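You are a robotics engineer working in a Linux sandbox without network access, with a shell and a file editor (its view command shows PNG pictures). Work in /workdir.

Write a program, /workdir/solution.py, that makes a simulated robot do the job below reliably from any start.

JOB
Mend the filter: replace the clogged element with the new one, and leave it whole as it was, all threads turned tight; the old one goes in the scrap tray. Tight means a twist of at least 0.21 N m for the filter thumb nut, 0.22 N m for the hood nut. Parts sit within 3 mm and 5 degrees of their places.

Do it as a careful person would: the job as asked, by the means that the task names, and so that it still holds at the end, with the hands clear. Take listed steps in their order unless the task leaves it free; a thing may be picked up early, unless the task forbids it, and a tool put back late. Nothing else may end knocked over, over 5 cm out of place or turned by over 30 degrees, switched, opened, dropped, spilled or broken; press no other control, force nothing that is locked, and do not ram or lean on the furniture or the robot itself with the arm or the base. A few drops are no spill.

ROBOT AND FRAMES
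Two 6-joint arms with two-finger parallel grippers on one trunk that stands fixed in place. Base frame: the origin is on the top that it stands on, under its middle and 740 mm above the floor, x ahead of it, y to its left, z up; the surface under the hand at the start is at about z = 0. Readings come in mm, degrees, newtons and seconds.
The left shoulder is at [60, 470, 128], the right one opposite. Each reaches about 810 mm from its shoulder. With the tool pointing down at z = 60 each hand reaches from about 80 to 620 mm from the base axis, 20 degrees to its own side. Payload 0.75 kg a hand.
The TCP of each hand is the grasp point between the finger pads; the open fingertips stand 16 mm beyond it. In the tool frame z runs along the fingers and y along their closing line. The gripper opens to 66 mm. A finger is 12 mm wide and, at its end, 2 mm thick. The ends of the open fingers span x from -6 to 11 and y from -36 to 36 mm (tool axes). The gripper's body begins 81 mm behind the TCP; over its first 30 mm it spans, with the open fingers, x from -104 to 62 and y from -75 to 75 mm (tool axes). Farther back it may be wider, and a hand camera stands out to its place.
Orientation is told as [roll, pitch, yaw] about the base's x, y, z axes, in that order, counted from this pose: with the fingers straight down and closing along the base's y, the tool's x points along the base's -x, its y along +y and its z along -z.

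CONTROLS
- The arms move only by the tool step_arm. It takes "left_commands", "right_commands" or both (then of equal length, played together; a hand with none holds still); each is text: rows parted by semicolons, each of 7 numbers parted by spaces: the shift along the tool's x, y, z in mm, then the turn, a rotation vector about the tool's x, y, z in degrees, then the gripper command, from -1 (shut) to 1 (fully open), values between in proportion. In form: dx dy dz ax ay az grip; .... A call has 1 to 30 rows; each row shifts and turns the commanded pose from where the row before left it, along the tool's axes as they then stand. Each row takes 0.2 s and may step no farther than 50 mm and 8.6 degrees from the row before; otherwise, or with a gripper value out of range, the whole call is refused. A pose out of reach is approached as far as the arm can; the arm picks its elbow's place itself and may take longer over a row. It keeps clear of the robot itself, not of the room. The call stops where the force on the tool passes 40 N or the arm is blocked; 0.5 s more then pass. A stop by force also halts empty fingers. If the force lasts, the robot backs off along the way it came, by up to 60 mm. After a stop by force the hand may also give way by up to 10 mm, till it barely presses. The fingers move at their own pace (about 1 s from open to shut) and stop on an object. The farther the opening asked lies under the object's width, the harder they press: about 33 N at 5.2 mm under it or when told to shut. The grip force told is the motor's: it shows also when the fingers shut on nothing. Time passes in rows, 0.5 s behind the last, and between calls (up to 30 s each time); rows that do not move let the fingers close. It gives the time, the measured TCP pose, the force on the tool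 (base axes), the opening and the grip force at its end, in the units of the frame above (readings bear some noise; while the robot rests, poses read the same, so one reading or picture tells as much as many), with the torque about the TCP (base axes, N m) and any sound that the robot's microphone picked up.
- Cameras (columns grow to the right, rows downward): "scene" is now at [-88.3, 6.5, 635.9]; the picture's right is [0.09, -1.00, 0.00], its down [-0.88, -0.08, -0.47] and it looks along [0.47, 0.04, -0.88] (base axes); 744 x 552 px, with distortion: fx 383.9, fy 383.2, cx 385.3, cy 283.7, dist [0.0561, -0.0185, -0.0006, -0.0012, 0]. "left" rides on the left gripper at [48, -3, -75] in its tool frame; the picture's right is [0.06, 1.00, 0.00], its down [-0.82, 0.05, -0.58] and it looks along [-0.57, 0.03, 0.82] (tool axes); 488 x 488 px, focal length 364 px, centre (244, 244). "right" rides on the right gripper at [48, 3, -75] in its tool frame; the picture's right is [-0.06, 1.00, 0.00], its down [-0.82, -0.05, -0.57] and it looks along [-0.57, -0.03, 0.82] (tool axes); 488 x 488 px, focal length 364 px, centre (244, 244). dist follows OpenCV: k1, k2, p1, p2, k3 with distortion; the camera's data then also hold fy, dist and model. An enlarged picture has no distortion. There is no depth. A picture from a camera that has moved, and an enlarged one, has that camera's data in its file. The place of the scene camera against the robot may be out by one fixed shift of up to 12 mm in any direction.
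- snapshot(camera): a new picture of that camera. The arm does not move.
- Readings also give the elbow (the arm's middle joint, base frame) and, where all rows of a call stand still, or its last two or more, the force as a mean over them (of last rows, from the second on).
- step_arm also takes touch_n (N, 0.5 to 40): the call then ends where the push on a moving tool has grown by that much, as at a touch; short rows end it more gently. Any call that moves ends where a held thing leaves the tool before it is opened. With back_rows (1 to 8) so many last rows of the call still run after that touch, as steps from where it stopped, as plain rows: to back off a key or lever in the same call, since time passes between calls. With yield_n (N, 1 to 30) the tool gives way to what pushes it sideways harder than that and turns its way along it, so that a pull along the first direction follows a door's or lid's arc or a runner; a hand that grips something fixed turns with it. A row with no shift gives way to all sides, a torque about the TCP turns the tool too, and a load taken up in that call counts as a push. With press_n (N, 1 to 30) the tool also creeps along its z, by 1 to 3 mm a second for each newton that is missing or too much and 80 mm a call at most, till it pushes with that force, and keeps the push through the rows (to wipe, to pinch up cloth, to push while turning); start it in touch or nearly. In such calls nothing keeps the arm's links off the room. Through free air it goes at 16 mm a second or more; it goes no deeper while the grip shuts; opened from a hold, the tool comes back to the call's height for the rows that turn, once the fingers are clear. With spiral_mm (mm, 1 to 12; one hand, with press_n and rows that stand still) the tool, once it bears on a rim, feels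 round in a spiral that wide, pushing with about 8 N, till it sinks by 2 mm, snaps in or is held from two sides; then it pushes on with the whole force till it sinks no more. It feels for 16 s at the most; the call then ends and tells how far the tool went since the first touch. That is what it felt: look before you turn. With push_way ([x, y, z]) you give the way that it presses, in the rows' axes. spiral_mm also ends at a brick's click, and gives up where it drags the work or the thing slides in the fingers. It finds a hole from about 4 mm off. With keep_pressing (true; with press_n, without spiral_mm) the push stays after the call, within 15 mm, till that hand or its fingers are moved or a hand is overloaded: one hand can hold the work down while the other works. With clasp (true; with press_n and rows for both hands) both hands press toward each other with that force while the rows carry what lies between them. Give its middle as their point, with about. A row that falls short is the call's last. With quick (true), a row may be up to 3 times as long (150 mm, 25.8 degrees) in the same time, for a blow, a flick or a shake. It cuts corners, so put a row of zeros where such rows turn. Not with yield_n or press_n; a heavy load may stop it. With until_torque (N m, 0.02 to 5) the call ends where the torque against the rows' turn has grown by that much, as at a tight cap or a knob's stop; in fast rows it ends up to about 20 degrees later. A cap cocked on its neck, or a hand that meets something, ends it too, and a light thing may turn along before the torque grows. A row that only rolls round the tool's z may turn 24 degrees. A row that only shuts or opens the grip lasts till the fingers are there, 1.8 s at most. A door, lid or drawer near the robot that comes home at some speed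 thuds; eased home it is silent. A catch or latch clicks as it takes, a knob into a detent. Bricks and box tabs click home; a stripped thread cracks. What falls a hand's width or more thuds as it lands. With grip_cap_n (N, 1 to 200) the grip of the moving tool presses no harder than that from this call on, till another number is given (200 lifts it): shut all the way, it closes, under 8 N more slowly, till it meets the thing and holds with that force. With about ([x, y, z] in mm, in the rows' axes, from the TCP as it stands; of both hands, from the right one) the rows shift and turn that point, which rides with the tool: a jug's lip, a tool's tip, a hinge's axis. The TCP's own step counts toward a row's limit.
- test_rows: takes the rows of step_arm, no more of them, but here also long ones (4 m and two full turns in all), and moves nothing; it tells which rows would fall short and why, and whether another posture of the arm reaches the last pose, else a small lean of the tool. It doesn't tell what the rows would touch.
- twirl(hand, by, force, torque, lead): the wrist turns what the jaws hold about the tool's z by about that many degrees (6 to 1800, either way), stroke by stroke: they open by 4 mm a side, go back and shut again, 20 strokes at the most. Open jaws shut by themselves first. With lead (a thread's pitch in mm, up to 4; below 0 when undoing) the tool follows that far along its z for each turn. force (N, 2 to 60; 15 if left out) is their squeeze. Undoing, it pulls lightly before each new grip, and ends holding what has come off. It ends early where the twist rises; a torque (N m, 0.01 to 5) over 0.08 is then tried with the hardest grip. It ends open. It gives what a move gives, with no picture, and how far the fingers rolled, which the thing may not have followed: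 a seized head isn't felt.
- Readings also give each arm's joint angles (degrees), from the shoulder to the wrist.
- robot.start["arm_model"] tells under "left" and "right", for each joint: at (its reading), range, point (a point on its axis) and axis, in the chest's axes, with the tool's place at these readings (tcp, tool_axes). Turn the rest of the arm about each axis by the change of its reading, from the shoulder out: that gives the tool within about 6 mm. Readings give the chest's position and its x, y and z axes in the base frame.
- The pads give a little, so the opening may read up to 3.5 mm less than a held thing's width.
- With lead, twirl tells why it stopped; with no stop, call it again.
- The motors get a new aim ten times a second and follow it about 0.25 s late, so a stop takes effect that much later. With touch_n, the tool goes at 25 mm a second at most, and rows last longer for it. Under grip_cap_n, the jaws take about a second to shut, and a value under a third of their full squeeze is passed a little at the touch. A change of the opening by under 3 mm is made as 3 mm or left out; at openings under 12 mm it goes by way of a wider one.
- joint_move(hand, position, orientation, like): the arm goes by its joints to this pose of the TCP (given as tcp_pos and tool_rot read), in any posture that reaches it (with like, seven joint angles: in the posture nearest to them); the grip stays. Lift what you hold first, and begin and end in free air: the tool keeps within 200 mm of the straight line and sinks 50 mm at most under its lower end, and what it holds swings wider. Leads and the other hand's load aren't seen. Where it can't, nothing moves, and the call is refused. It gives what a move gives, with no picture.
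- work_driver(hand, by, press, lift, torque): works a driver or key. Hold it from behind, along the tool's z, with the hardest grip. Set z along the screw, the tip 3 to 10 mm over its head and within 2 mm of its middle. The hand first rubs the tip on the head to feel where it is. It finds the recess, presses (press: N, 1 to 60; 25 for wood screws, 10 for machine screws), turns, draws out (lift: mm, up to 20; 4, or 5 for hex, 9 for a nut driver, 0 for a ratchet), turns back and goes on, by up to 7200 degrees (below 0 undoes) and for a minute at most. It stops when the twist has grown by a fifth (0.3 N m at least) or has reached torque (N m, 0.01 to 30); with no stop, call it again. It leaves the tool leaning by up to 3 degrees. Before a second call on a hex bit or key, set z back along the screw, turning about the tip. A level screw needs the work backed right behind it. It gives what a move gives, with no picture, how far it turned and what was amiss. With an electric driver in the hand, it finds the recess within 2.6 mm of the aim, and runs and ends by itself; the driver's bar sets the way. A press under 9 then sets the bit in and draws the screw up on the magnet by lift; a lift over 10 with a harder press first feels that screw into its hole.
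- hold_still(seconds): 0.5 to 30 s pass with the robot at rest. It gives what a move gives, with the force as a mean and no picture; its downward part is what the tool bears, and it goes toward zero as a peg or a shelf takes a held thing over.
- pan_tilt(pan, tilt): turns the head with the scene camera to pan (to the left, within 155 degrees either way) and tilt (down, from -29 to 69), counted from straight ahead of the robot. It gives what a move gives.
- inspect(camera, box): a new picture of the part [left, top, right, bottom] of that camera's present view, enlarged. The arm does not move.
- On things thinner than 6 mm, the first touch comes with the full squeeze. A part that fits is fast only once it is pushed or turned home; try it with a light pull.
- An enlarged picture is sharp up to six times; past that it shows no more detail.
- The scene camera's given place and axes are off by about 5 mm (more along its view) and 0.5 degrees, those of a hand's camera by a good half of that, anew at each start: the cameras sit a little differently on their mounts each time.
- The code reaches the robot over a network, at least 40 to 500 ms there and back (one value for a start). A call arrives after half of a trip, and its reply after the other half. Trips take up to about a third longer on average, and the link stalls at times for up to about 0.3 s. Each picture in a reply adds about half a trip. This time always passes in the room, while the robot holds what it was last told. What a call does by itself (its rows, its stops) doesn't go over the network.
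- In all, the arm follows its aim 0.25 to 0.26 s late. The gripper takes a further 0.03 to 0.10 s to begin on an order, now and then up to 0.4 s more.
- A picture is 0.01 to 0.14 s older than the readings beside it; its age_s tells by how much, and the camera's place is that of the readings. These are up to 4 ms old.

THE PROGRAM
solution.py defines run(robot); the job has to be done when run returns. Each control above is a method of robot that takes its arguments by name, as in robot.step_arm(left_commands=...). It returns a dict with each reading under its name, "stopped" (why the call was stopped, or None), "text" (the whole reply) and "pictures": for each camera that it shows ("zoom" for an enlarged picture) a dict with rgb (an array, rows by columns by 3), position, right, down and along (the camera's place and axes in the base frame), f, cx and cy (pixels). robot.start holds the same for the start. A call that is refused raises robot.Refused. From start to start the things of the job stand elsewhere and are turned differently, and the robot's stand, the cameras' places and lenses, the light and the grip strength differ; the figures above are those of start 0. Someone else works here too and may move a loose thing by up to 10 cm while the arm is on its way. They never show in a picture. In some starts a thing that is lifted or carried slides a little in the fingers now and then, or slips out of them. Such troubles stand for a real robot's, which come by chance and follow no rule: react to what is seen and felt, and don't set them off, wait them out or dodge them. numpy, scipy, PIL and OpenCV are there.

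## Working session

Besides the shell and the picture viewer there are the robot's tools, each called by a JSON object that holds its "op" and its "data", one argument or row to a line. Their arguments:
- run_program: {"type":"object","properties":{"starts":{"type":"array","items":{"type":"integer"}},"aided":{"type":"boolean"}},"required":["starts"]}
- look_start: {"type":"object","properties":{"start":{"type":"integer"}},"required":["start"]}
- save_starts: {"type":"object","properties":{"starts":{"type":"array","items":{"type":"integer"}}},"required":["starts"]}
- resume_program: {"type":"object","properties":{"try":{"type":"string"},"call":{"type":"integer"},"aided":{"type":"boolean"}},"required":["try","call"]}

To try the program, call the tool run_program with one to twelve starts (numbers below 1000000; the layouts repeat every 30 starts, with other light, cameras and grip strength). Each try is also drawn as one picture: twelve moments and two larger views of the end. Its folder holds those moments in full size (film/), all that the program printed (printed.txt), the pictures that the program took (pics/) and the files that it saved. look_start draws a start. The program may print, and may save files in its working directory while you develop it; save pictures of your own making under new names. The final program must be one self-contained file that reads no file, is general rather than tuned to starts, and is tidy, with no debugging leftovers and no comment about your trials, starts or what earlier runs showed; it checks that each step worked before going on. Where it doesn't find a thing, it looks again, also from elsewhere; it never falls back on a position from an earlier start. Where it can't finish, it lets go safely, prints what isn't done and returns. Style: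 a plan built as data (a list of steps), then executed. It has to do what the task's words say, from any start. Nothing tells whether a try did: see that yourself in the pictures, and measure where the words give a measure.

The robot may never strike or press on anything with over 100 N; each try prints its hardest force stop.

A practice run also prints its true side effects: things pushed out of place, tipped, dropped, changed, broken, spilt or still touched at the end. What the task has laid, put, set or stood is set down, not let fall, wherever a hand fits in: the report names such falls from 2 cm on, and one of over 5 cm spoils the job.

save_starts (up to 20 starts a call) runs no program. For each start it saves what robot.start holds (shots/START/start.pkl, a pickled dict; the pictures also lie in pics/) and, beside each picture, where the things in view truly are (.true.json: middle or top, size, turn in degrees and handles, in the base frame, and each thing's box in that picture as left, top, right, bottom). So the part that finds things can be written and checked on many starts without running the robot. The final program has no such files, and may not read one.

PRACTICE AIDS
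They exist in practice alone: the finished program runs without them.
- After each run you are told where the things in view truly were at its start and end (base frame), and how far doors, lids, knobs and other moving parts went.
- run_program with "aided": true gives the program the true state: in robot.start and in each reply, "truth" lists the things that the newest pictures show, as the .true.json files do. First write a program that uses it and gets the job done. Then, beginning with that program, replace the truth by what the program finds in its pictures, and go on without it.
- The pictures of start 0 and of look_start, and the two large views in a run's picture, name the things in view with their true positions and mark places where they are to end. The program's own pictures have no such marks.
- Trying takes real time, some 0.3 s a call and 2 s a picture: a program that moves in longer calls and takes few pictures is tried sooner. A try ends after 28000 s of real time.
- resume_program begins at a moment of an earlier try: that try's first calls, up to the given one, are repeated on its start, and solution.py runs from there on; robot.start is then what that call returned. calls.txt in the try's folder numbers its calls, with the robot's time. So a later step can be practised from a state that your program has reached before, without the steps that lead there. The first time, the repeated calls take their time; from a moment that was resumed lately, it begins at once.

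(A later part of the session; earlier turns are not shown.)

View /workdir/runs/002_start1/pics/000_scene.png

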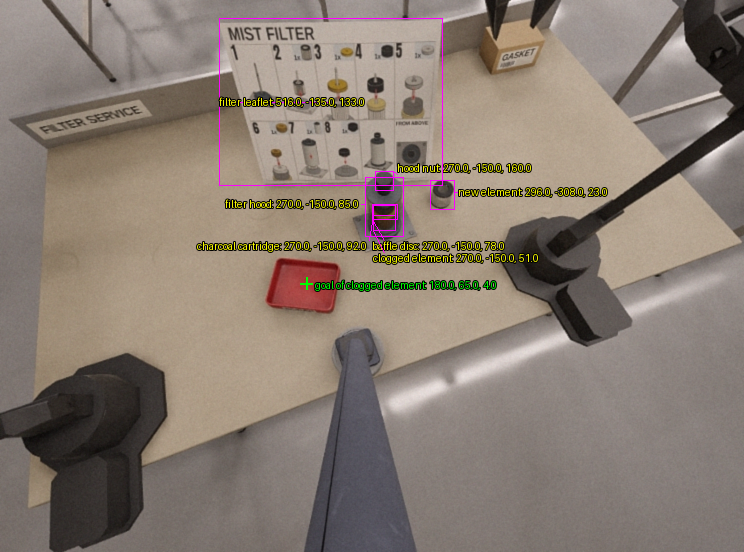

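```bash
cd /workdir; python3 -c "
import json,pickle
for s in range(40):
    t=json.load(open(f'shots/{s}/pics/000_scene.true.json'))['things']
    st=pickle.load(open(f'shots/{s}/start.pkl','rb'))
    print(s, st['left_tcp_pos'], st['right_tcp_pos'], st['head pan, tilt'], st['pictures']['scene']['position'], st['pictures']['scene']['f'], st['pictures']['left']['f'])
    for x in t:
        if 'centre' in x: print('    ',x['name'],x['centre'],x['size'],x['yaw'],x['foot_top_z'])
" | head -330
```

```text
0 [276.3, 89.9, 319.9] [272.5, -101.2, 320.6] [5.2, 61.7] [-88.3   6.5 635.9] 383.9 363.5
     new element [269.0, -170.0, 23.0] [50.0, 50.0, 45.0] -55.0 [0.0, 45.0]
     baffle disc [270.0, 0.0, 78.0] [54.0, 54.0, 9.0] -90.0 [73.0, 82.0]
     charcoal cartridge [270.0, 0.0, 92.0] [46.0, 46.0, 20.0] -90.0 [82.0, 102.0]
     filter hood [270.0, 0.0, 85.0] [75.0, 75.0, 130.0] -90.0 [20.0, 150.0]
     hood nut [270.0, 0.0, 160.0] [36.0, 36.0, 20.0] -90.0 [150.0, 170.0]
     clogged element [270.0, 0.0, 51.0] [50.0, 50.0, 45.0] -90.0 [28.0, 73.0]
     scrap tray [167.0, 188.0, 15.0] [140.0, 110.0, 30.0] -63.0 [0.0, 30.0]
     filter leaflet [611.0, -2.0, 133.0] [420.0, 193.0, 265.0] -93.0 [0.0, 265.0]
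1 [300.7, 470.4, 325.8] [362.8, -407.9, 321.4] [-19.1, 68.7] [-101.8  -20.2  627.7] 299.9 363.5
     new element [296.0, -308.0, 23.0] [50.0, 50.0, 45.0] -168.0 [0.0, 45.0]
     baffle disc [270.0, -150.0, 78.0] [54.0, 54.0, 9.0] -90.0 [73.0, 82.0]
     charcoal cartridge [270.0, -150.0, 92.0] [46.0, 46.0, 20.0] -90.0 [82.0, 102.0]
     filter hood [270.0, -150.0, 85.0] [75.0, 75.0, 130.0] -90.0 [20.0, 150.0]
     hood nut [270.0, -150.0, 160.0] [36.0, 36.0, 20.0] -90.0 [150.0, 170.0]
     clogged element [270.0, -150.0, 51.0] [50.0, 50.0, 45.0] -90.0 [28.0, 73.0]
     filter leaflet [516.0, -135.0, 133.0] [420.0, 193.0, 265.0] -108.0 [0.0, 265.0]
2 [262.3, 124.1, 320.3] [263.0, -122.8, 320.7] [18.4, 65.5] [-96.9  21.  631.3] 317.3 363.5
     new element [376.0, 14.0, 23.0] [50.0, 50.0, 45.0] -8.0 [0.0, 45.0]
     baffle disc [270.0, -50.0, 78.0] [54.0, 54.0, 9.0] -90.0 [73.0, 82.0]
     charcoal cartridge [270.0, -50.0, 92.0] [46.0, 46.0, 20.0] -90.0 [82.0, 102.0]
     filter hood [270.0, -50.0, 85.0] [75.0, 75.0, 130.0] -90.0 [20.0, 150.0]
     hood nut [270.0, -50.0, 160.0] [36.0, 36.0, 20.0] -90.0 [150.0, 170.0]
     clogged element [270.0, -50.0, 51.0] [50.0, 50.0, 45.0] -90.0 [28.0, 73.0]
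     scrap tray [147.0, 75.0, 15.0] [140.0, 110.0, 30.0] -90.0 [0.0, 30.0]
     filter leaflet [615.0, -62.0, 133.0] [420.0, 193.0, 265.0] -97.0 [0.0, 265.0]
3 [263.2, 122.6, 321.1] [270.2, -105.8, 319.7] [4.8, 62.7] [-89.6   6.  634.6] 353.1 363.5
     new element [164.0, -207.0, 23.0] [50.0, 50.0, 45.0] 103.0 [0.0, 45.0]
     baffle disc [220.0, 0.0, 78.0] [54.0, 54.0, 9.0] -90.0 [73.0, 82.0]
     charcoal cartridge [220.0, 0.0, 92.0] [46.0, 46.0, 20.0] -90.0 [82.0, 102.0]
     filter hood [220.0, 0.0, 85.0] [75.0, 75.0, 130.0] -90.0 [20.0, 150.0]
     hood nut [220.0, 0.0, 160.0] [36.0, 36.0, 20.0] -90.0 [150.0, 170.0]
     clogged element [220.0, 0.0, 51.0] [50.0, 50.0, 45.0] -90.0 [28.0, 73.0]
     filter leaflet [441.0, -137.0, 133.0] [420.0, 193.0, 265.0] -102.0 [0.0, 265.0]
     scrap tray [227.0, 161.0, 15.0] [140.0, 110.0, 30.0] -92.0 [0.0, 30.0]
4 [278.1, 84.5, 320.2] [260.6, -128.0, 320.4] [19.1, 58.9] [-88.3  24.9 639.5] 305.6 363.5
     new element [357.0, -164.0, 23.0] [50.0, 50.0, 45.0] -147.0 [0.0, 45.0]
     baffle disc [270.0, -50.0, 78.0] [54.0, 54.0, 9.0] -90.0 [73.0, 82.0]
     charcoal cartridge [270.0, -50.0, 92.0] [46.0, 46.0, 20.0] -90.0 [82.0, 102.0]
     filter hood [270.0, -50.0, 85.0] [75.0, 75.0, 130.0] -90.0 [20.0, 150.0]
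     hood nut [270.0, -50.0, 160.0] [36.0, 36.0, 20.0] -90.0 [150.0, 170.0]
     clogged element [270.0, -50.0, 51.0] [50.0, 50.0, 45.0] -90.0 [28.0, 73.0]
     scrap tray [141.0, 169.0, 15.0] [140.0, 110.0, 30.0] -117.0 [0.0, 30.0]
     filter leaflet [571.0, -181.0, 133.0] [420.0, 193.0, 265.0] -100.0 [0.0, 265.0]
5 [273.5, 98.5, 320.1] [294.9, -196.4, 321.4] [-1.0, 57.6] [-82.3  -1.4 641.3] 288.5 363.5
     new element [261.0, -258.0, 23.0] [50.0, 50.0, 45.0] 143.0 [0.0, 45.0]
     baffle disc [270.0, -50.0, 78.0] [54.0, 54.0, 9.0] -90.0 [73.0, 82.0]
     charcoal cartridge [270.0, -50.0, 92.0] [46.0, 46.0, 20.0] -90.0 [82.0, 102.0]
     filter hood [270.0, -50.0, 85.0] [75.0, 75.0, 130.0] -90.0 [20.0, 150.0]
     hood nut [270.0, -50.0, 160.0] [36.0, 36.0, 20.0] -90.0 [150.0, 170.0]
     clogged element [270.0, -50.0, 51.0] [50.0, 50.0, 45.0] -90.0 [28.0, 73.0]
     scrap tray [257.0, 208.0, 15.0] [140.0, 110.0, 30.0] -73.0 [0.0, 30.0]
     filter leaflet [589.0, 25.0, 133.0] [420.0, 193.0, 265.0] -78.0 [0.0, 265.0]
6 [262.9, 123.1, 320.6] [270.6, -104.4, 320.2] [5.8, 64.4] [-92.2   6.9 632.6] 327.5 363.5
     new element [130.0, -123.0, 23.0] [50.0, 50.0, 45.0] -63.0 [0.0, 45.0]
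     baffle disc [220.0, 0.0, 78.0] [54.0, 54.0, 9.0] -90.0 [73.0, 82.0]
     charcoal cartridge [220.0, 0.0, 92.0] [46.0, 46.0, 20.0] -90.0 [82.0, 102.0]
     filter hood [220.0, 0.0, 85.0] [75.0, 75.0, 130.0] -90.0 [20.0, 150.0]
     hood nut [220.0, 0.0, 160.0] [36.0, 36.0, 20.0] -90.0 [150.0, 170.0]
     clogged element [220.0, 0.0, 51.0] [50.0, 50.0, 45.0] -90.0 [28.0, 73.0]
     scrap tray [291.0, 161.0, 15.0] [140.0, 110.0, 30.0] -80.0 [0.0, 30.0]
     filter leaflet [565.0, 94.0, 133.0] [420.0, 193.0, 265.0] -74.0 [0.0, 265.0]
7 [300.6, 470.1, 325.9] [301.5, -290.3, 322.1] [-0.5, 64.1] [-9.13e+01 -6.00e-01  6.33e+02] 322.0 363.5
     new element [123.0, -226.0, 23.0] [50.0, 50.0, 45.0] -30.0 [0.0, 45.0]
     baffle disc [170.0, -50.0, 78.0] [54.0, 54.0, 9.0] -90.0 [73.0, 82.0]
     charcoal cartridge [170.0, -50.0, 92.0] [46.0, 46.0, 20.0] -90.0 [82.0, 102.0]
     filter hood [170.0, -50.0, 85.0] [75.0, 75.0, 130.0] -90.0 [20.0, 150.0]
     hood nut [170.0, -50.0, 160.0] [36.0, 36.0, 20.0] -90.0 [150.0, 170.0]
     clogged element [170.0, -50.0, 51.0] [50.0, 50.0, 45.0] -90.0 [28.0, 73.0]
     filter leaflet [494.0, 13.0, 133.0] [420.0, 193.0, 265.0] -99.0 [0.0, 265.0]
8 [276.0, 91.1, 320.6] [309.7, -171.2, 321.2] [4.3, 55.0] [-79.1   6.  644.9] 349.7 363.5
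     new element [475.0, -133.0, 23.0] [50.0, 50.0, 45.0] 46.0 [0.0, 45.0]
     baffle disc [270.0, -50.0, 78.0] [54.0, 54.0, 9.0] -90.0 [73.0, 82.0]
     charcoal cartridge [270.0, -50.0, 92.0] [46.0, 46.0, 20.0] -90.0 [82.0, 102.0]
     filter hood [270.0, -50.0, 85.0] [75.0, 75.0, 130.0] -90.0 [20.0, 150.0]
     hood nut [270.0, -50.0, 160.0] [36.0, 36.0, 20.0] -90.0 [150.0, 170.0]
     clogged element [270.0, -50.0, 51.0] [50.0, 50.0, 45.0] -90.0 [28.0, 73.0]
     scrap tray [285.0, 178.0, 15.0] [140.0, 110.0, 30.0] -87.0 [0.0, 30.0]
     filter leaflet [656.0, -38.0, 133.0] [420.0, 193.0, 265.0] -90.0 [0.0, 265.0]
9 [304.7, 180.9, 321.1] [262.8, -122.3, 320.5] [-4.5, 63.5] [-90.7  -5.4 633.7] 353.6 363.5
     new element [121.0, -171.0, 23.0] [50.0, 50.0, 45.0] 83.0 [0.0, 45.0]
     baffle disc [220.0, 0.0, 78.0] [54.0, 54.0, 9.0] -90.0 [73.0, 82.0]
     charcoal cartridge [220.0, 0.0, 92.0] [46.0, 46.0, 20.0] -90.0 [82.0, 102.0]
     filter hood [220.0, 0.0, 85.0] [75.0, 75.0, 130.0] -90.0 [20.0, 150.0]
     hood nut [220.0, 0.0, 160.0] [36.0, 36.0, 20.0] -90.0 [150.0, 170.0]
     clogged element [220.0, 0.0, 51.0] [50.0, 50.0, 45.0] -90.0 [28.0, 73.0]
     filter leaflet [476.0, -93.0, 133.0] [420.0, 193.0, 265.0] -84.0 [0.0, 265.0]
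     scrap tray [240.0, 219.0, 15.0] [140.0, 110.0, 30.0] -88.0 [0.0, 30.0]
10 [300.4, 470.5, 325.8] [291.7, -201.1, 321.1] [4.0, 50.1] [-73.2   6.1 652.2] 348.5 363.5
     new element [296.0, -173.0, 23.0] [50.0, 50.0, 45.0] 78.0 [0.0, 45.0]
     baffle disc [270.0, -50.0, 78.0] [54.0, 54.0, 9.0] -90.0 [73.0, 82.0]
     charcoal cartridge [270.0, -50.0, 92.0] [46.0, 46.0, 20.0] -90.0 [82.0, 102.0]
     filter hood [270.0, -50.0, 85.0] [75.0, 75.0, 130.0] -90.0 [20.0, 150.0]
     hood nut [270.0, -50.0, 160.0] [36.0, 36.0, 20.0] -90.0 [150.0, 170.0]
     clogged element [270.0, -50.0, 51.0] [50.0, 50.0, 45.0] -90.0 [28.0, 73.0]
     scrap tray [336.0, 160.0, 15.0] [140.0, 110.0, 30.0] -99.0 [0.0, 30.0]
11 [281.0, 74.1, 322.3] [266.9, -113.8, 320.0] [-0.5, 62.3] [-8.890e+01 -6.000e-01  6.352e+02] 316.1 363.5
     new element [104.0, -137.0, 23.0] [50.0, 50.0, 45.0] 62.0 [0.0, 45.0]
     baffle disc [270.0, -50.0, 78.0] [54.0, 54.0, 9.0] -90.0 [73.0, 82.0]
     charcoal cartridge [270.0, -50.0, 92.0] [46.0, 46.0, 20.0] -90.0 [82.0, 102.0]
     filter hood [270.0, -50.0, 85.0] [75.0, 75.0, 130.0] -90.0 [20.0, 150.0]
     hood nut [270.0, -50.0, 160.0] [36.0, 36.0, 20.0] -90.0 [150.0, 170.0]
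     clogged element [270.0, -50.0, 51.0] [50.0, 50.0, 45.0] -90.0 [28.0, 73.0]
     scrap tray [329.0, 183.0, 15.0] [140.0, 110.0, 30.0] -59.0 [0.0, 30.0]
     filter leaflet [542.0, -157.0, 133.0] [420.0, 193.0, 265.0] -88.0 [0.0, 265.0]
12 [276.7, 221.5, 320.8] [300.3, -470.3, 326.3] [10.4, 63.3] [-91.5  12.5 633.9] 347.2 363.5
     new element [127.0, 39.0, 23.0] [50.0, 50.0, 45.0] -80.0 [0.0, 45.0]
     baffle disc [270.0, 0.0, 78.0] [54.0, 54.0, 9.0] -90.0 [73.0, 82.0]
     charcoal cartridge [270.0, 0.0, 92.0] [46.0, 46.0, 20.0] -90.0 [82.0, 102.0]
     filter hood [270.0, 0.0, 85.0] [75.0, 75.0, 130.0] -90.0 [20.0, 150.0]
     hood nut [270.0, 0.0, 160.0] [36.0, 36.0, 20.0] -90.0 [150.0, 170.0]
     clogged element [270.0, 0.0, 51.0] [50.0, 50.0, 45.0] -90.0 [28.0, 73.0]
     scrap tray [310.0, 245.0, 15.0] [140.0, 110.0, 30.0] -103.0 [0.0, 30.0]
     filter leaflet [533.0, 76.0, 133.0] [420.0, 193.0, 265.0] -97.0 [0.0, 265.0]
13 [353.1, 420.5, 321.4] [300.8, -470.1, 326.3] [22.9, 64.8] [-97.7  26.3 632.1] 371.6 363.5
     new element [184.0, 143.0, 23.0] [50.0, 50.0, 45.0] -177.0 [0.0, 45.0]
     baffle disc [270.0, 50.0, 78.0] [54.0, 54.0, 9.0] -90.0 [73.0, 82.0]
     charcoal cartridge [270.0, 50.0, 92.0] [46.0, 46.0, 20.0] -90.0 [82.0, 102.0]
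     filter hood [270.0, 50.0, 85.0] [75.0, 75.0, 130.0] -90.0 [20.0, 150.0]
     hood nut [270.0, 50.0, 160.0] [36.0, 36.0, 20.0] -90.0 [150.0, 170.0]
     clogged element [270.0, 50.0, 51.0] [50.0, 50.0, 45.0] -90.0 [28.0, 73.0]
     scrap tray [239.0, 273.0, 15.0] [140.0, 110.0, 30.0] -67.0 [0.0, 30.0]
     filter leaflet [509.0, 173.0, 133.0] [420.0, 193.0, 265.0] -104.0 [0.0, 265.0]
14 [300.3, 469.5, 326.4] [286.6, -208.1, 320.8] [7.0, 64.7] [-92.7   8.2 632.3] 349.8 363.5
     new element [363.0, -256.0, 23.0] [50.0, 50.0, 45.0] -11.0 [0.0, 45.0]
     baffle disc [270.0, -100.0, 78.0] [54.0, 54.0, 9.0] -90.0 [73.0, 82.0]
     charcoal cartridge [270.0, -100.0, 92.0] [46.0, 46.0, 20.0] -90.0 [82.0, 102.0]
     filter hood [270.0, -100.0, 85.0] [75.0, 75.0, 130.0] -90.0 [20.0, 150.0]
     hood nut [270.0, -100.0, 160.0] [36.0, 36.0, 20.0] -90.0 [150.0, 170.0]
     clogged element [270.0, -100.0, 51.0] [50.0, 50.0, 45.0] -90.0 [28.0, 73.0]
     filter leaflet [568.0, -169.0, 133.0] [420.0, 193.0, 265.0] -84.0 [0.0, 265.0]
15 [300.5, 469.5, 325.6] [307.6, -284.5, 321.1] [9.8, 63.2] [-91.2  12.  634. ] 325.8 363.5
     new element [327.0, -244.0, 23.0] [50.0, 50.0, 45.0] 35.0 [0.0, 45.0]
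     baffle disc [270.0, -100.0, 78.0] [54.0, 54.0, 9.0] -90.0 [73.0, 82.0]
     charcoal cartridge [270.0, -100.0, 92.0] [46.0, 46.0, 20.0] -90.0 [82.0, 102.0]
     filter hood [270.0, -100.0, 85.0] [75.0, 75.0, 130.0] -90.0 [20.0, 150.0]
     hood nut [270.0, -100.0, 160.0] [36.0, 36.0, 20.0] -90.0 [150.0, 170.0]
     clogged element [270.0, -100.0, 51.0] [50.0, 50.0, 45.0] -90.0 [28.0, 73.0]
     filter leaflet [613.0, -196.0, 133.0] [420.0, 193.0, 265.0] -102.0 [0.0, 265.0]
16 [300.1, 470.5, 326.1] [277.2, -368.1, 371.8] [-7.3, 68.8] [-99.   -7.9 627.7] 285.5 363.5
     new element [181.0, -257.0, 23.0] [50.0, 50.0, 45.0] 16.0 [0.0, 45.0]
     baffle disc [170.0, -100.0, 78.0] [54.0, 54.0, 9.0] -90.0 [73.0, 82.0]
     charcoal cartridge [170.0, -100.0, 92.0] [46.0, 46.0, 20.0] -90.0 [82.0, 102.0]
     filter hood [170.0, -100.0, 85.0] [75.0, 75.0, 130.0] -90.0 [20.0, 150.0]
     hood nut [170.0, -100.0, 160.0] [36.0, 36.0, 20.0] -90.0 [150.0, 170.0]
     clogged element [170.0, -100.0, 51.0] [50.0, 50.0, 45.0] -90.0 [28.0, 73.0]
     filter leaflet [448.0, -138.0, 133.0] [420.0, 193.0, 265.0] -94.0 [0.0, 265.0]
17 [300.8, 469.7, 326.1] [276.7, -221.8, 320.9] [4.1, 60.6] [-86.6   5.2 637.4] 331.0 363.5
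     new element [177.0, -243.0, 23.0] [50.0, 50.0, 45.0] 68.0 [0.0, 45.0]
     baffle disc [170.0, -50.0, 78.0] [54.0, 54.0, 9.0] -90.0 [73.0, 82.0]
     charcoal cartridge [170.0, -50.0, 92.0] [46.0, 46.0, 20.0] -90.0 [82.0, 102.0]
     filter hood [170.0, -50.0, 85.0] [75.0, 75.0, 130.0] -90.0 [20.0, 150.0]
     hood nut [170.0, -50.0, 160.0] [36.0, 36.0, 20.0] -90.0 [150.0, 170.0]
     clogged element [170.0, -50.0, 51.0] [50.0, 50.0, 45.0] -90.0 [28.0, 73.0]
     filter leaflet [492.0, -143.0, 133.0] [420.0, 193.0, 265.0] -106.0 [0.0, 265.0]
18 [275.3, 92.0, 320.0] [254.5, -139.2, 320.3] [7.7, 64.6] [-92.8   9.2 632.4] 326.0 363.5
     new element [184.0, -177.0, 23.0] [50.0, 50.0, 45.0] -148.0 [0.0, 45.0]
     baffle disc [170.0, -50.0, 78.0] [54.0, 54.0, 9.0] -90.0 [73.0, 82.0]
     charcoal cartridge [170.0, -50.0, 92.0] [46.0, 46.0, 20.0] -90.0 [82.0, 102.0]
     filter hood [170.0, -50.0, 85.0] [75.0, 75.0, 130.0] -90.0 [20.0, 150.0]
     hood nut [170.0, -50.0, 160.0] [36.0, 36.0, 20.0] -90.0 [150.0, 170.0]
     clogged element [170.0, -50.0, 51.0] [50.0, 50.0, 45.0] -90.0 [28.0, 73.0]
     filter leaflet [426.0, -173.0, 133.0] [420.0, 193.0, 265.0] -101.0 [0.0, 265.0]
     scrap tray [194.0, 191.0, 15.0] [140.0, 110.0, 30.0] -115.0 [0.0, 30.0]
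19 [266.2, 116.4, 320.3] [264.9, -118.5, 320.2] [10.4, 68.8] [-99.5  11.2 627.7] 298.8 363.5
     new element [170.0, -128.0, 23.0] [50.0, 50.0, 45.0] 106.0 [0.0, 45.0]
     baffle disc [220.0, 0.0, 78.0] [54.0, 54.0, 9.0] -90.0 [73.0, 82.0]
     charcoal cartridge [220.0, 0.0, 92.0] [46.0, 46.0, 20.0] -90.0 [82.0, 102.0]
     filter hood [220.0, 0.0, 85.0] [75.0, 75.0, 130.0] -90.0 [20.0, 150.0]
     hood nut [220.0, 0.0, 160.0] [36.0, 36.0, 20.0] -90.0 [150.0, 170.0]
     clogged element [220.0, 0.0, 51.0] [50.0, 50.0, 45.0] -90.0 [28.0, 73.0]
     filter leaflet [451.0, 131.0, 133.0] [420.0, 193.0, 265.0] -75.0 [0.0, 265.0]
     scrap tray [151.0, 161.0, 15.0] [140.0, 110.0, 30.0] -57.0 [0.0, 30.0]
20 [309.7, 173.2, 320.1] [272.0, -100.7, 320.3] [5.8, 63.1] [-90.2   7.1 634.2] 309.9 363.5
     new element [201.0, -153.0, 23.0] [50.0, 50.0, 45.0] 5.0 [0.0, 45.0]
     baffle disc [170.0, 0.0, 78.0] [54.0, 54.0, 9.0] -90.0 [73.0, 82.0]
     charcoal cartridge [170.0, 0.0, 92.0] [46.0, 46.0, 20.0] -90.0 [82.0, 102.0]
     filter hood [170.0, 0.0, 85.0] [75.0, 75.0, 130.0] -90.0 [20.0, 150.0]
     hood nut [170.0, 0.0, 160.0] [36.0, 36.0, 20.0] -90.0 [150.0, 170.0]
     clogged element [170.0, 0.0, 51.0] [50.0, 50.0, 45.0] -90.0 [28.0, 73.0]
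     filter leaflet [516.0, -24.0, 133.0] [420.0, 193.0, 265.0] -88.0 [0.0, 265.0]
     scrap tray [75.0, 251.0, 15.0] [140.0, 110.0, 30.0] -90.0 [0.0, 30.0]
21 [300.4, 470.2, 325.9] [338.8, -377.3, 322.0] [-32.2, 59.3] [-96.2 -40.1 639.1] 388.9 363.5
     new element [148.0, -297.0, 23.0] [50.0, 50.0, 45.0] -41.0 [0.0, 45.0]
     baffle disc [270.0, -100.0, 78.0] [54.0, 54.0, 9.0] -90.0 [73.0, 82.0]
     charcoal cartridge [270.0, -100.0, 92.0] [46.0, 46.0, 20.0] -90.0 [82.0, 102.0]
     filter hood [270.0, -100.0, 85.0] [75.0, 75.0, 130.0] -90.0 [20.0, 150.0]
     hood nut [270.0, -100.0, 160.0] [36.0, 36.0, 20.0] -90.0 [150.0, 170.0]
     clogged element [270.0, -100.0, 51.0] [50.0, 50.0, 45.0] -90.0 [28.0, 73.0]
     filter leaflet [494.0, -111.0, 133.0] [420.0, 193.0, 265.0] -84.0 [0.0, 265.0]
22 [261.8, 126.3, 320.4] [276.1, -90.4, 320.3] [20.8, 68.1] [-101.5   22.2  628.4] 323.0 363.5
     new element [215.0, -162.0, 23.0] [50.0, 50.0, 45.0] 43.0 [0.0, 45.0]
     baffle disc [170.0, 0.0, 78.0] [54.0, 54.0, 9.0] -90.0 [73.0, 82.0]
     charcoal cartridge [170.0, 0.0, 92.0] [46.0, 46.0, 20.0] -90.0 [82.0, 102.0]
     filter hood [170.0, 0.0, 85.0] [75.0, 75.0, 130.0] -90.0 [20.0, 150.0]
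     hood nut [170.0, 0.0, 160.0] [36.0, 36.0, 20.0] -90.0 [150.0, 170.0]
     clogged element [170.0, 0.0, 51.0] [50.0, 50.0, 45.0] -90.0 [28.0, 73.0]
     filter leaflet [461.0, 3.0, 133.0] [420.0, 193.0, 265.0] -78.0 [0.0, 265.0]
     scrap tray [66.0, 225.0, 15.0] [140.0, 110.0, 30.0] -110.0 [0.0, 30.0]
23 [300.5, 470.2, 326.0] [315.2, -275.2, 321.0] [-11.1, 68.8] [-99.7 -11.9 627.7] 314.3 363.5
     new element [189.0, -320.0, 23.0] [50.0, 50.0, 45.0] -45.0 [0.0, 45.0]
     baffle disc [270.0, -100.0, 78.0] [54.0, 54.0, 9.0] -90.0 [73.0, 82.0]
     charcoal cartridge [270.0, -100.0, 92.0] [46.0, 46.0, 20.0] -90.0 [82.0, 102.0]
     filter hood [270.0, -100.0, 85.0] [75.0, 75.0, 130.0] -90.0 [20.0, 150.0]
     hood nut [270.0, -100.0, 160.0] [36.0, 36.0, 20.0] -90.0 [150.0, 170.0]
     clogged element [270.0, -100.0, 51.0] [50.0, 50.0, 45.0] -90.0 [28.0, 73.0]
     filter leaflet [512.0, -234.0, 133.0] [420.0, 193.0, 265.0] -98.0 [0.0, 265.0]
24 [300.8, 470.2, 345.4] [295.7, -296.8, 348.1] [-1.3, 47.5] [-70.3  -2.  656.1] 350.9 363.5
     new element [320.0, -257.0, 23.0] [50.0, 50.0, 45.0] 6.0 [0.0, 45.0]
     baffle disc [270.0, -100.0, 78.0] [54.0, 54.0, 9.0] -90.0 [73.0, 82.0]
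     charcoal cartridge [270.0, -100.0, 92.0] [46.0, 46.0, 20.0] -90.0 [82.0, 102.0]
     filter hood [270.0, -100.0, 85.0] [75.0, 75.0, 130.0] -90.0 [20.0, 150.0]
     hood nut [270.0, -100.0, 160.0] [36.0, 36.0, 20.0] -90.0 [150.0, 170.0]
     clogged element [270.0, -100.0, 51.0] [50.0, 50.0, 45.0] -90.0 [28.0, 73.0]
     filter leaflet [620.0, -149.0, 133.0] [420.0, 193.0, 265.0] -87.0 [0.0, 265.0]
25 [300.3, 469.9, 326.0] [296.5, -295.4, 322.3] [-24.5, 64.2] [-97.7 -28.4 632.9] 371.0 363.5
     new element [76.0, -226.0, 23.0] [50.0, 50.0, 45.0] 152.0 [0.0, 45.0]
     baffle disc [220.0, -100.0, 78.0] [54.0, 54.0, 9.0] -90.0 [73.0, 82.0]
     charcoal cartridge [220.0, -100.0, 92.0] [46.0, 46.0, 20.0] -90.0 [82.0, 102.0]
     filter hood [220.0, -100.0, 85.0] [75.0, 75.0, 130.0] -90.0 [20.0, 150.0]
     hood nut [220.0, -100.0, 160.0] [36.0, 36.0, 20.0] -90.0 [150.0, 170.0]
     clogged element [220.0, -100.0, 51.0] [50.0, 50.0, 45.0] -90.0 [28.0, 73.0]
     filter leaflet [580.0, -188.0, 133.0] [420.0, 193.0, 265.0] -96.0 [0.0, 265.0]
26 [300.3, 470.0, 325.8] [283.0, -212.9, 320.9] [-8.6, 55.2] [-80.2 -12.1 644.6] 309.9 363.5
     new element [110.0, -205.0, 23.0] [50.0, 50.0, 45.0] 3.0 [0.0, 45.0]
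     baffle disc [220.0, -50.0, 78.0] [54.0, 54.0, 9.0] -90.0 [73.0, 82.0]
     charcoal cartridge [220.0, -50.0, 92.0] [46.0, 46.0, 20.0] -90.0 [82.0, 102.0]
     filter hood [220.0, -50.0, 85.0] [75.0, 75.0, 130.0] -90.0 [20.0, 150.0]
     hood nut [220.0, -50.0, 160.0] [36.0, 36.0, 20.0] -90.0 [150.0, 170.0]
     clogged element [220.0, -50.0, 51.0] [50.0, 50.0, 45.0] -90.0 [28.0, 73.0]
     filter leaflet [445.0, -168.0, 133.0] [420.0, 193.0, 265.0] -93.0 [0.0, 265.0]
     scrap tray [346.0, 173.0, 15.0] [140.0, 110.0, 30.0] -128.0 [0.0, 30.0]
27 [304.3, 182.9, 343.2] [300.4, -470.4, 326.8] [12.9, 60.7] [-88.4  16.4 637.1] 382.7 363.5
     new element [230.0, -144.0, 23.0] [50.0, 50.0, 45.0] 172.0 [0.0, 45.0]
     baffle disc [270.0, 50.0, 78.0] [54.0, 54.0, 9.0] -90.0 [73.0, 82.0]
     charcoal cartridge [270.0, 50.0, 92.0] [46.0, 46.0, 20.0] -90.0 [82.0, 102.0]
     filter hood [270.0, 50.0, 85.0] [75.0, 75.0, 130.0] -90.0 [20.0, 150.0]
     hood nut [270.0, 50.0, 160.0] [36.0, 36.0, 20.0] -90.0 [150.0, 170.0]
     clogged element [270.0, 50.0, 51.0] [50.0, 50.0, 45.0] -90.0 [28.0, 73.0]
     scrap tray [160.0, 256.0, 15.0] [140.0, 110.0, 30.0] -69.0 [0.0, 30.0]
     filter leaflet [543.0, 27.0, 133.0] [420.0, 193.0, 265.0] -110.0 [0.0, 265.0]
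28 [258.4, 131.8, 321.1] [256.6, -135.4, 321.0] [0.8, 60.4] [-86.1   1.1 637.6] 285.4 363.5
     new element [284.0, -148.0, 23.0] [50.0, 50.0, 45.0] 110.0 [0.0, 45.0]
     baffle disc [270.0, 0.0, 78.0] [54.0, 54.0, 9.0] -90.0 [73.0, 82.0]
     charcoal cartridge [270.0, 0.0, 92.0] [46.0, 46.0, 20.0] -90.0 [82.0, 102.0]
     filter hood [270.0, 0.0, 85.0] [75.0, 75.0, 130.0] -90.0 [20.0, 150.0]
     hood nut [270.0, 0.0, 160.0] [36.0, 36.0, 20.0] -90.0 [150.0, 170.0]
     clogged element [270.0, 0.0, 51.0] [50.0, 50.0, 45.0] -90.0 [28.0, 73.0]
     scrap tray [209.0, 165.0, 15.0] [140.0, 110.0, 30.0] -72.0 [0.0, 30.0]
     filter leaflet [526.0, -22.0, 133.0] [420.0, 193.0, 265.0] -104.0 [0.0, 265.0]
29 [290.0, 203.6, 321.1] [300.3, -470.3, 326.0] [1.6, 55.5] [-79.6   2.3 644.2] 328.0 363.5
     new element [177.0, -83.0, 23.0] [50.0, 50.0, 45.0] 22.0 [0.0, 45.0]
     baffle disc [270.0, 50.0, 78.0] [54.0, 54.0, 9.0] -90.0 [73.0, 82.0]
     charcoal cartridge [270.0, 50.0, 92.0] [46.0, 46.0, 20.0] -90.0 [82.0, 102.0]
     filter hood [270.0, 50.0, 85.0] [75.0, 75.0, 130.0] -90.0 [20.0, 150.0]
     hood nut [270.0, 50.0, 160.0] [36.0, 36.0, 20.0] -90.0 [150.0, 170.0]
     clogged element [270.0, 50.0, 51.0] [50.0, 50.0, 45.0] -90.0 [28.0, 73.0]
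     scrap tray [268.0, 298.0, 15.0] [140.0, 110.0, 30.0] -92.0 [0.0, 30.0]
     filter leaflet [623.0, 38.0, 133.0] [420.0, 193.0, 265.0] -105.0 [0.0, 265.0]
30 [275.6, 91.5, 319.8] [264.3, -119.9, 320.7] [-1.1, 60.4] [-86.1  -1.4 637.6] 289.1 363.5
     new element [269.0, -170.0, 23.0] [50.0, 50.0, 45.0] -55.0 [0.0, 45.0]
     baffle disc [270.0, 0.0, 78.0] [54.0, 54.0, 9.0] -90.0 [73.0, 82.0]
     charcoal cartridge [270.0, 0.0, 92.0] [46.0, 46.0, 20.0] -90.0 [82.0, 102.0]
     filter hood [270.0, 0.0, 85.0] [75.0, 75.0, 130.0] -90.0 [20.0, 150.0]
     hood nut [270.0, 0.0, 160.0] [36.0, 36.0, 20.0] -90.0 [150.0, 170.0]
     clogged element [270.0, 0.0, 51.0] [50.0, 50.0, 45.0] -90.0 [28.0, 73.0]
     scrap tray [167.0, 188.0, 15.0] [140.0, 110.0, 30.0] -63.0 [0.0, 30.0]
     filter leaflet [611.0, -2.0, 133.0] [420.0, 193.0, 265.0] -93.0 [0.0, 265.0]
31 [300.6, 470.2, 325.9] [264.3, -324.3, 375.9] [-13.5, 64.8] [-94.3 -15.7 632.1] 363.1 363.5
     new element [296.0, -308.0, 23.0] [50.0, 50.0, 45.0] -168.0 [0.0, 45.0]
     baffle disc [270.0, -150.0, 78.0] [54.0, 54.0, 9.0] -90.0 [73.0, 82.0]
     charcoal cartridge [270.0, -150.0, 92.0] [46.0, 46.0, 20.0] -90.0 [82.0, 102.0]
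     filter hood [270.0, -150.0, 85.0] [75.0, 75.0, 130.0] -90.0 [20.0, 150.0]
     hood nut [270.0, -150.0, 160.0] [36.0, 36.0, 20.0] -90.0 [150.0, 170.0]
     clogged element [270.0, -150.0, 51.0] [50.0, 50.0, 45.0] -90.0 [28.0, 73.0]
     filter leaflet [516.0, -135.0, 133.0] [420.0, 193.0, 265.0] -108.0 [0.0, 265.0]
32 [269.2, 108.4, 320.5] [256.4, -136.4, 321.3] [-3.2, 62.4] [-89.1  -4.  635.1] 340.5 363.5
     new element [376.0, 14.0, 23.0] [50.0, 50.0, 45.0] -8.0 [0.0, 45.0]
     baffle disc [270.0, -50.0, 78.0] [54.0, 54.0, 9.0] -90.0 [73.0, 82.0]
     charcoal cartridge [270.0, -50.0, 92.0] [46.0, 46.0, 20.0] -90.0 [82.0, 102.0]
     filter hood [270.0, -50.0, 85.0] [75.0, 75.0, 130.0] -90.0 [20.0, 150.0]
     hood nut [270.0, -50.0, 160.0] [36.0, 36.0, 20.0] -90.0 [150.0, 170.0]
     clogged element [270.0, -50.0, 51.0] [50.0, 50.0, 45.0] -90.0 [28.0, 73.0]
     scrap tray [147.0, 75.0, 15.0] [140.0, 110.0, 30.0] -90.0 [0.0, 30.0]
     filter leaflet [615.0, -62.0, 133.0] [420.0, 193.0, 265.0] -97.0 [0.0, 265.0]
33 [275.7, 92.8, 320.3] [267.9, -110.5, 319.9] [12.6, 64.2] [-93.2  14.9 632.8] 342.1 363.5
     new element [164.0, -207.0, 23.0] [50.0, 50.0, 45.0] 103.0 [0.0, 45.0]
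     baffle disc [220.0, 0.0, 78.0] [54.0, 54.0, 9.0] -90.0 [73.0, 82.0]
     charcoal cartridge [220.0, 0.0, 92.0] [46.0, 46.0, 20.0] -90.0 [82.0, 102.0]
     filter hood [220.0, 0.0, 85.0] [75.0, 75.0, 130.0] -90.0 [20.0, 150.0]
     hood nut [220.0, 0.0, 160.0] [36.0, 36.0, 20.0] -90.0 [150.0, 170.0]
     clogged element [220.0, 0.0, 51.0] [50.0, 50.0, 45.0] -90.0 [28.0, 73.0]
     filter leaflet [441.0, -137.0, 133.0] [420.0, 193.0, 265.0] -102.0 [0.0, 265.0]
     scrap tray [227.0, 161.0, 15.0] [140.0, 110.0, 30.0] -92.0 [0.0, 30.0]
34 [271.8, 102.4, 320.6] [291.1, -202.7, 320.6] [7.4, 54.5] [-79.   10.5 645.5] 290.9 363.5
     new element [357.0, -164.0, 23.0] [50.0, 50.0, 45.0] -147.0 [0.0, 45.0]
     baffle disc [270.0, -50.0, 78.0] [54.0, 54.0, 9.0] -90.0 [73.0, 82.0]
     charcoal cartridge [270.0, -50.0, 92.0] [46.0, 46.0, 20.0] -90.0 [82.0, 102.0]
     filter hood [270.0, -50.0, 85.0] [75.0, 75.0, 130.0] -90.0 [20.0, 150.0]
     hood nut [270.0, -50.0, 160.0] [36.0, 36.0, 20.0] -90.0 [150.0, 170.0]
     clogged element [270.0, -50.0, 51.0] [50.0, 50.0, 45.0] -90.0 [28.0, 73.0]
     scrap tray [141.0, 169.0, 15.0] [140.0, 110.0, 30.0] -117.0 [0.0, 30.0]
     filter leaflet [571.0, -181.0, 133.0] [420.0, 193.0, 265.0] -100.0 [0.0, 265.0]
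35 [300.5, 469.8, 326.1] [288.6, -206.3, 321.3] [-14.5, 55.0] [-81.6 -20.2 644.9] 305.7 363.5
     new element [261.0, -258.0, 23.0] [50.0, 50.0, 45.0] 143.0 [0.0, 45.0]
     baffle disc [270.0, -50.0, 78.0] [54.0, 54.0, 9.0] -90.0 [73.0, 82.0]
     charcoal cartridge [270.0, -50.0, 92.0] [46.0, 46.0, 20.0] -90.0 [82.0, 102.0]
     filter hood [270.0, -50.0, 85.0] [75.0, 75.0, 130.0] -90.0 [20.0, 150.0]
     hood nut [270.0, -50.0, 160.0] [36.0, 36.0, 20.0] -90.0 [150.0, 170.0]
     clogged element [270.0, -50.0, 51.0] [50.0, 50.0, 45.0] -90.0 [28.0, 73.0]
     scrap tray [257.0, 208.0, 15.0] [140.0, 110.0, 30.0] -73.0 [0.0, 30.0]
     filter leaflet [589.0, 25.0, 133.0] [420.0, 193.0, 265.0] -78.0 [0.0, 265.0]
36 [273.8, 97.3, 319.8] [280.6, -75.7, 319.8] [-6.0, 65.2] [-93.4  -7.  631.6] 312.4 363.5
     new element [130.0, -123.0, 23.0] [50.0, 50.0, 45.0] -63.0 [0.0, 45.0]
     baffle disc [220.0, 0.0, 78.0] [54.0, 54.0, 9.0] -90.0 [73.0, 82.0]
     charcoal cartridge [220.0, 0.0, 92.0] [46.0, 46.0, 20.0] -90.0 [82.0, 102.0]
     filter hood [220.0, 0.0, 85.0] [75.0, 75.0, 130.0] -90.0 [20.0, 150.0]
     hood nut [220.0, 0.0, 160.0] [36.0, 36.0, 20.0] -90.0 [150.0, 170.0]
     clogged element [220.0, 0.0, 51.0] [50.0, 50.0, 45.0] -90.0 [28.0, 73.0]
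     scrap tray [291.0, 161.0, 15.0] [140.0, 110.0, 30.0] -80.0 [0.0, 30.0]
     filter leaflet [565.0, 94.0, 133.0] [420.0, 193.0, 265.0] -74.0 [0.0, 265.0]
37 [300.5, 470.3, 325.8] [294.3, -197.5, 321.1] [-15.5, 59.9] [-88.2 -19.8 638.2] 286.2 363.5
     new element [123.0, -226.0, 23.0] [50.0, 50.0, 45.0] -30.0 [0.0, 45.0]
     baffle disc [170.0, -50.0, 78.0] [54.0, 54.0, 9.0] -90.0 [73.0, 82.0]
     charcoal cartridge [170.0, -50.0, 92.0] [46.0, 46.0, 20.0] -90.0 [82.0, 102.0]
     filter hood [170.0, -50.0, 85.0] [75.0, 75.0, 130.0] -90.0 [20.0, 150.0]
     hood nut [170.0, -50.0, 160.0] [36.0, 36.0, 20.0] -90.0 [150.0, 170.0]
     clogged element [170.0, -50.0, 51.0] [50.0, 50.0, 45.0] -90.0 [28.0, 73.0]
     filter leaflet [494.0, 13.0, 133.0] [420.0, 193.0, 265.0] -99.0 [0.0, 265.0]
     scrap tray [274.0, 130.0, 15.0] [140.0, 110.0, 30.0] -84.0 [0.0, 30.0]
```

```bash
cd /workdir; cat > solution.py <<'EOF'
import numpy as np, json
def run(robot):
    print(json.dumps(robot.start.get('truth'))[:3000])
    r=robot.inspect(camera='scene', box=[215,10,445,190])
    r=robot.inspect(camera='scene', box=[215,35,335,125])
    r=robot.inspect(camera='scene', box=[325,35,445,125])
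    r=robot.inspect(camera='scene', box=[230,110,350,190])
    r=robot.inspect(camera='scene', box=[330,110,445,190])
    r=robot.inspect(camera='scene', box=[340,160,464,252])
    print({k:(v if k!='rgb' else v.shape) for k,v in r['pictures']['zoom'].items()})
    print(r['text'])
EOF
```

```text
(no output)
```

{"op": "run_program", "data": {
  "starts": [1],
  "aided": true
}}

```text
start 1: the program ran to its end; ended at 3 s after 6 calls; force stops 0; side effects: none; picture: runs/004_start1/film.png
truly, at the start (base frame, mm): new element middle [296.0, -308.0, 23.0], turned -168.0 degrees; baffle disc middle [270.0, -150.0, 78.0], turned -90.0 degrees; charcoal cartridge middle [270.0, -150.0, 92.0], turned -90.0 degrees; filter hood middle [270.0, -150.0, 85.0], turned -90.0 degrees; hood nut middle [270.0, -150.0, 160.0], turned -90.0 degrees; clogged element middle [270.0, -150.0, 51.0], turned -90.0 degrees; scrap tray top [180.0, 65.0, 4.0], turned -116.0 degrees; filter leaflet middle [516.0, -135.0, 133.0], turned -108.0 degrees
truly, at the end (base frame, mm): new element middle [296.0, -308.0, 23.0], turned -168.0 degrees; baffle disc middle [270.0, -150.0, 78.0], turned -90.0 degrees; charcoal cartridge middle [270.0, -150.0, 92.0], turned -90.0 degrees; clamp disc middle [270.0, -150.0, 107.0], turned -90.0 degrees; filter hood middle [270.0, -150.0, 85.0], turned -90.0 degrees; hood nut middle [270.0, -150.0, 160.0], turned -90.0 degrees; clogged element middle [270.0, -150.0, 51.0], turned -90.0 degrees; scrap tray top [180.0, 65.0, 4.0], turned -116.0 degrees; filter leaflet middle [516.0, -135.0, 133.0], turned -108.0 degrees
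[{"name": "new element", "centre": [296.0, -308.0, 23.0], "size": [50.0, 50.0, 45.0], "yaw": -168.0, "tilt": 0, "foot_top_z": [0.0, 45.0]}, {"name": "baffle disc", "centre": [270.0, -150.0, 78.0], "size": [54.0, 54.0, 9.0], "yaw": -90.0, "tilt": 0, "foot_top_z": [73.0, 82.0]}, {"name": "charcoal cartridge", "centre": [270.0, -150.0, 92.0], "size": [46.0, 46.0, 20.0], "yaw": -90.0, "tilt": 0, "foot_top_z": [82.0, 102.0]}, {"name": "filter hood", "centre": [270.0, -150.0, 85.0], "size": [75.0, 75.0, 130.0], "yaw": -90.0, "tilt": 0, "foot_top_z": [20.0, 150.0]}, {"name": "hood nut", "centre": [270.0, -150.0, 160.0], "size": [36.0, 36.0, 20.0], "yaw": -90.0, "tilt": 0, "foot_top_z": [150.0, 170.0]}, {"name": "clogged element", "centre": [270.0, -150.0, 51.0], "size": [50.0, 50.0, 45.0], "yaw": -90.0, "tilt": 0, "foot_top_z": [28.0, 73.0]}, {"name": "scrap tray", "top": [180.0, 65.0, 4.0], "size": [134.0, 104.0], "yaw": -116.0}, {"name": "filter leaflet", "centre": [516.0, -135.0, 133.0], "size": [420.0, 193.0, 265.0], "yaw": -108.0, "tilt": 0, "foot_top_z": [0.0, 265.0]}]
{'position': array([-101.8,  -20.2,  627.7]), 'right': array([-0.3277, -0.9448,  0.    ]), 'down': array([-0.8803,  0.3053, -0.363 ]), 'along': array([ 0.343 , -0.119 , -0.9318]), 'f': 1804.6, 'cx': 271.9, 'cy': 740.0, 'age_s': 0.053, 'rgb': (552, 744, 3)}
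6.02 times; it has an f, cx and cy of its own
```

```bash
cd /workdir; ls -R runs/004_start1 | head -50; cat runs/004_start1/calls.txt
```

```text
runs/004_start1:
calls.txt
film
film.png
pics
printed.txt
solution.py

runs/004_start1/film:
00_0s.png
01_0s.png
02_0s.png
03_0s.png
04_0s.png
05_0s.png
06_3s.png
07_3s.png
08_3s.png
09_3s.png
10_3s.png
11_3s.png

runs/004_start1/pics:
000_left.json
000_left.png
000_right.json
000_right.png
000_scene.json
000_scene.png
001_zoom.json
001_zoom.png
002_zoom.json
002_zoom.png
003_zoom.json
003_zoom.png
004_zoom.json
004_zoom.png
005_zoom.json
005_zoom.png
006_zoom.json
006_zoom.png
1 0.2 s inspect
2 0.6 s inspect
3 1.1 s inspect
4 1.4 s inspect
5 1.9 s inspect
6 2.3 s inspect
```

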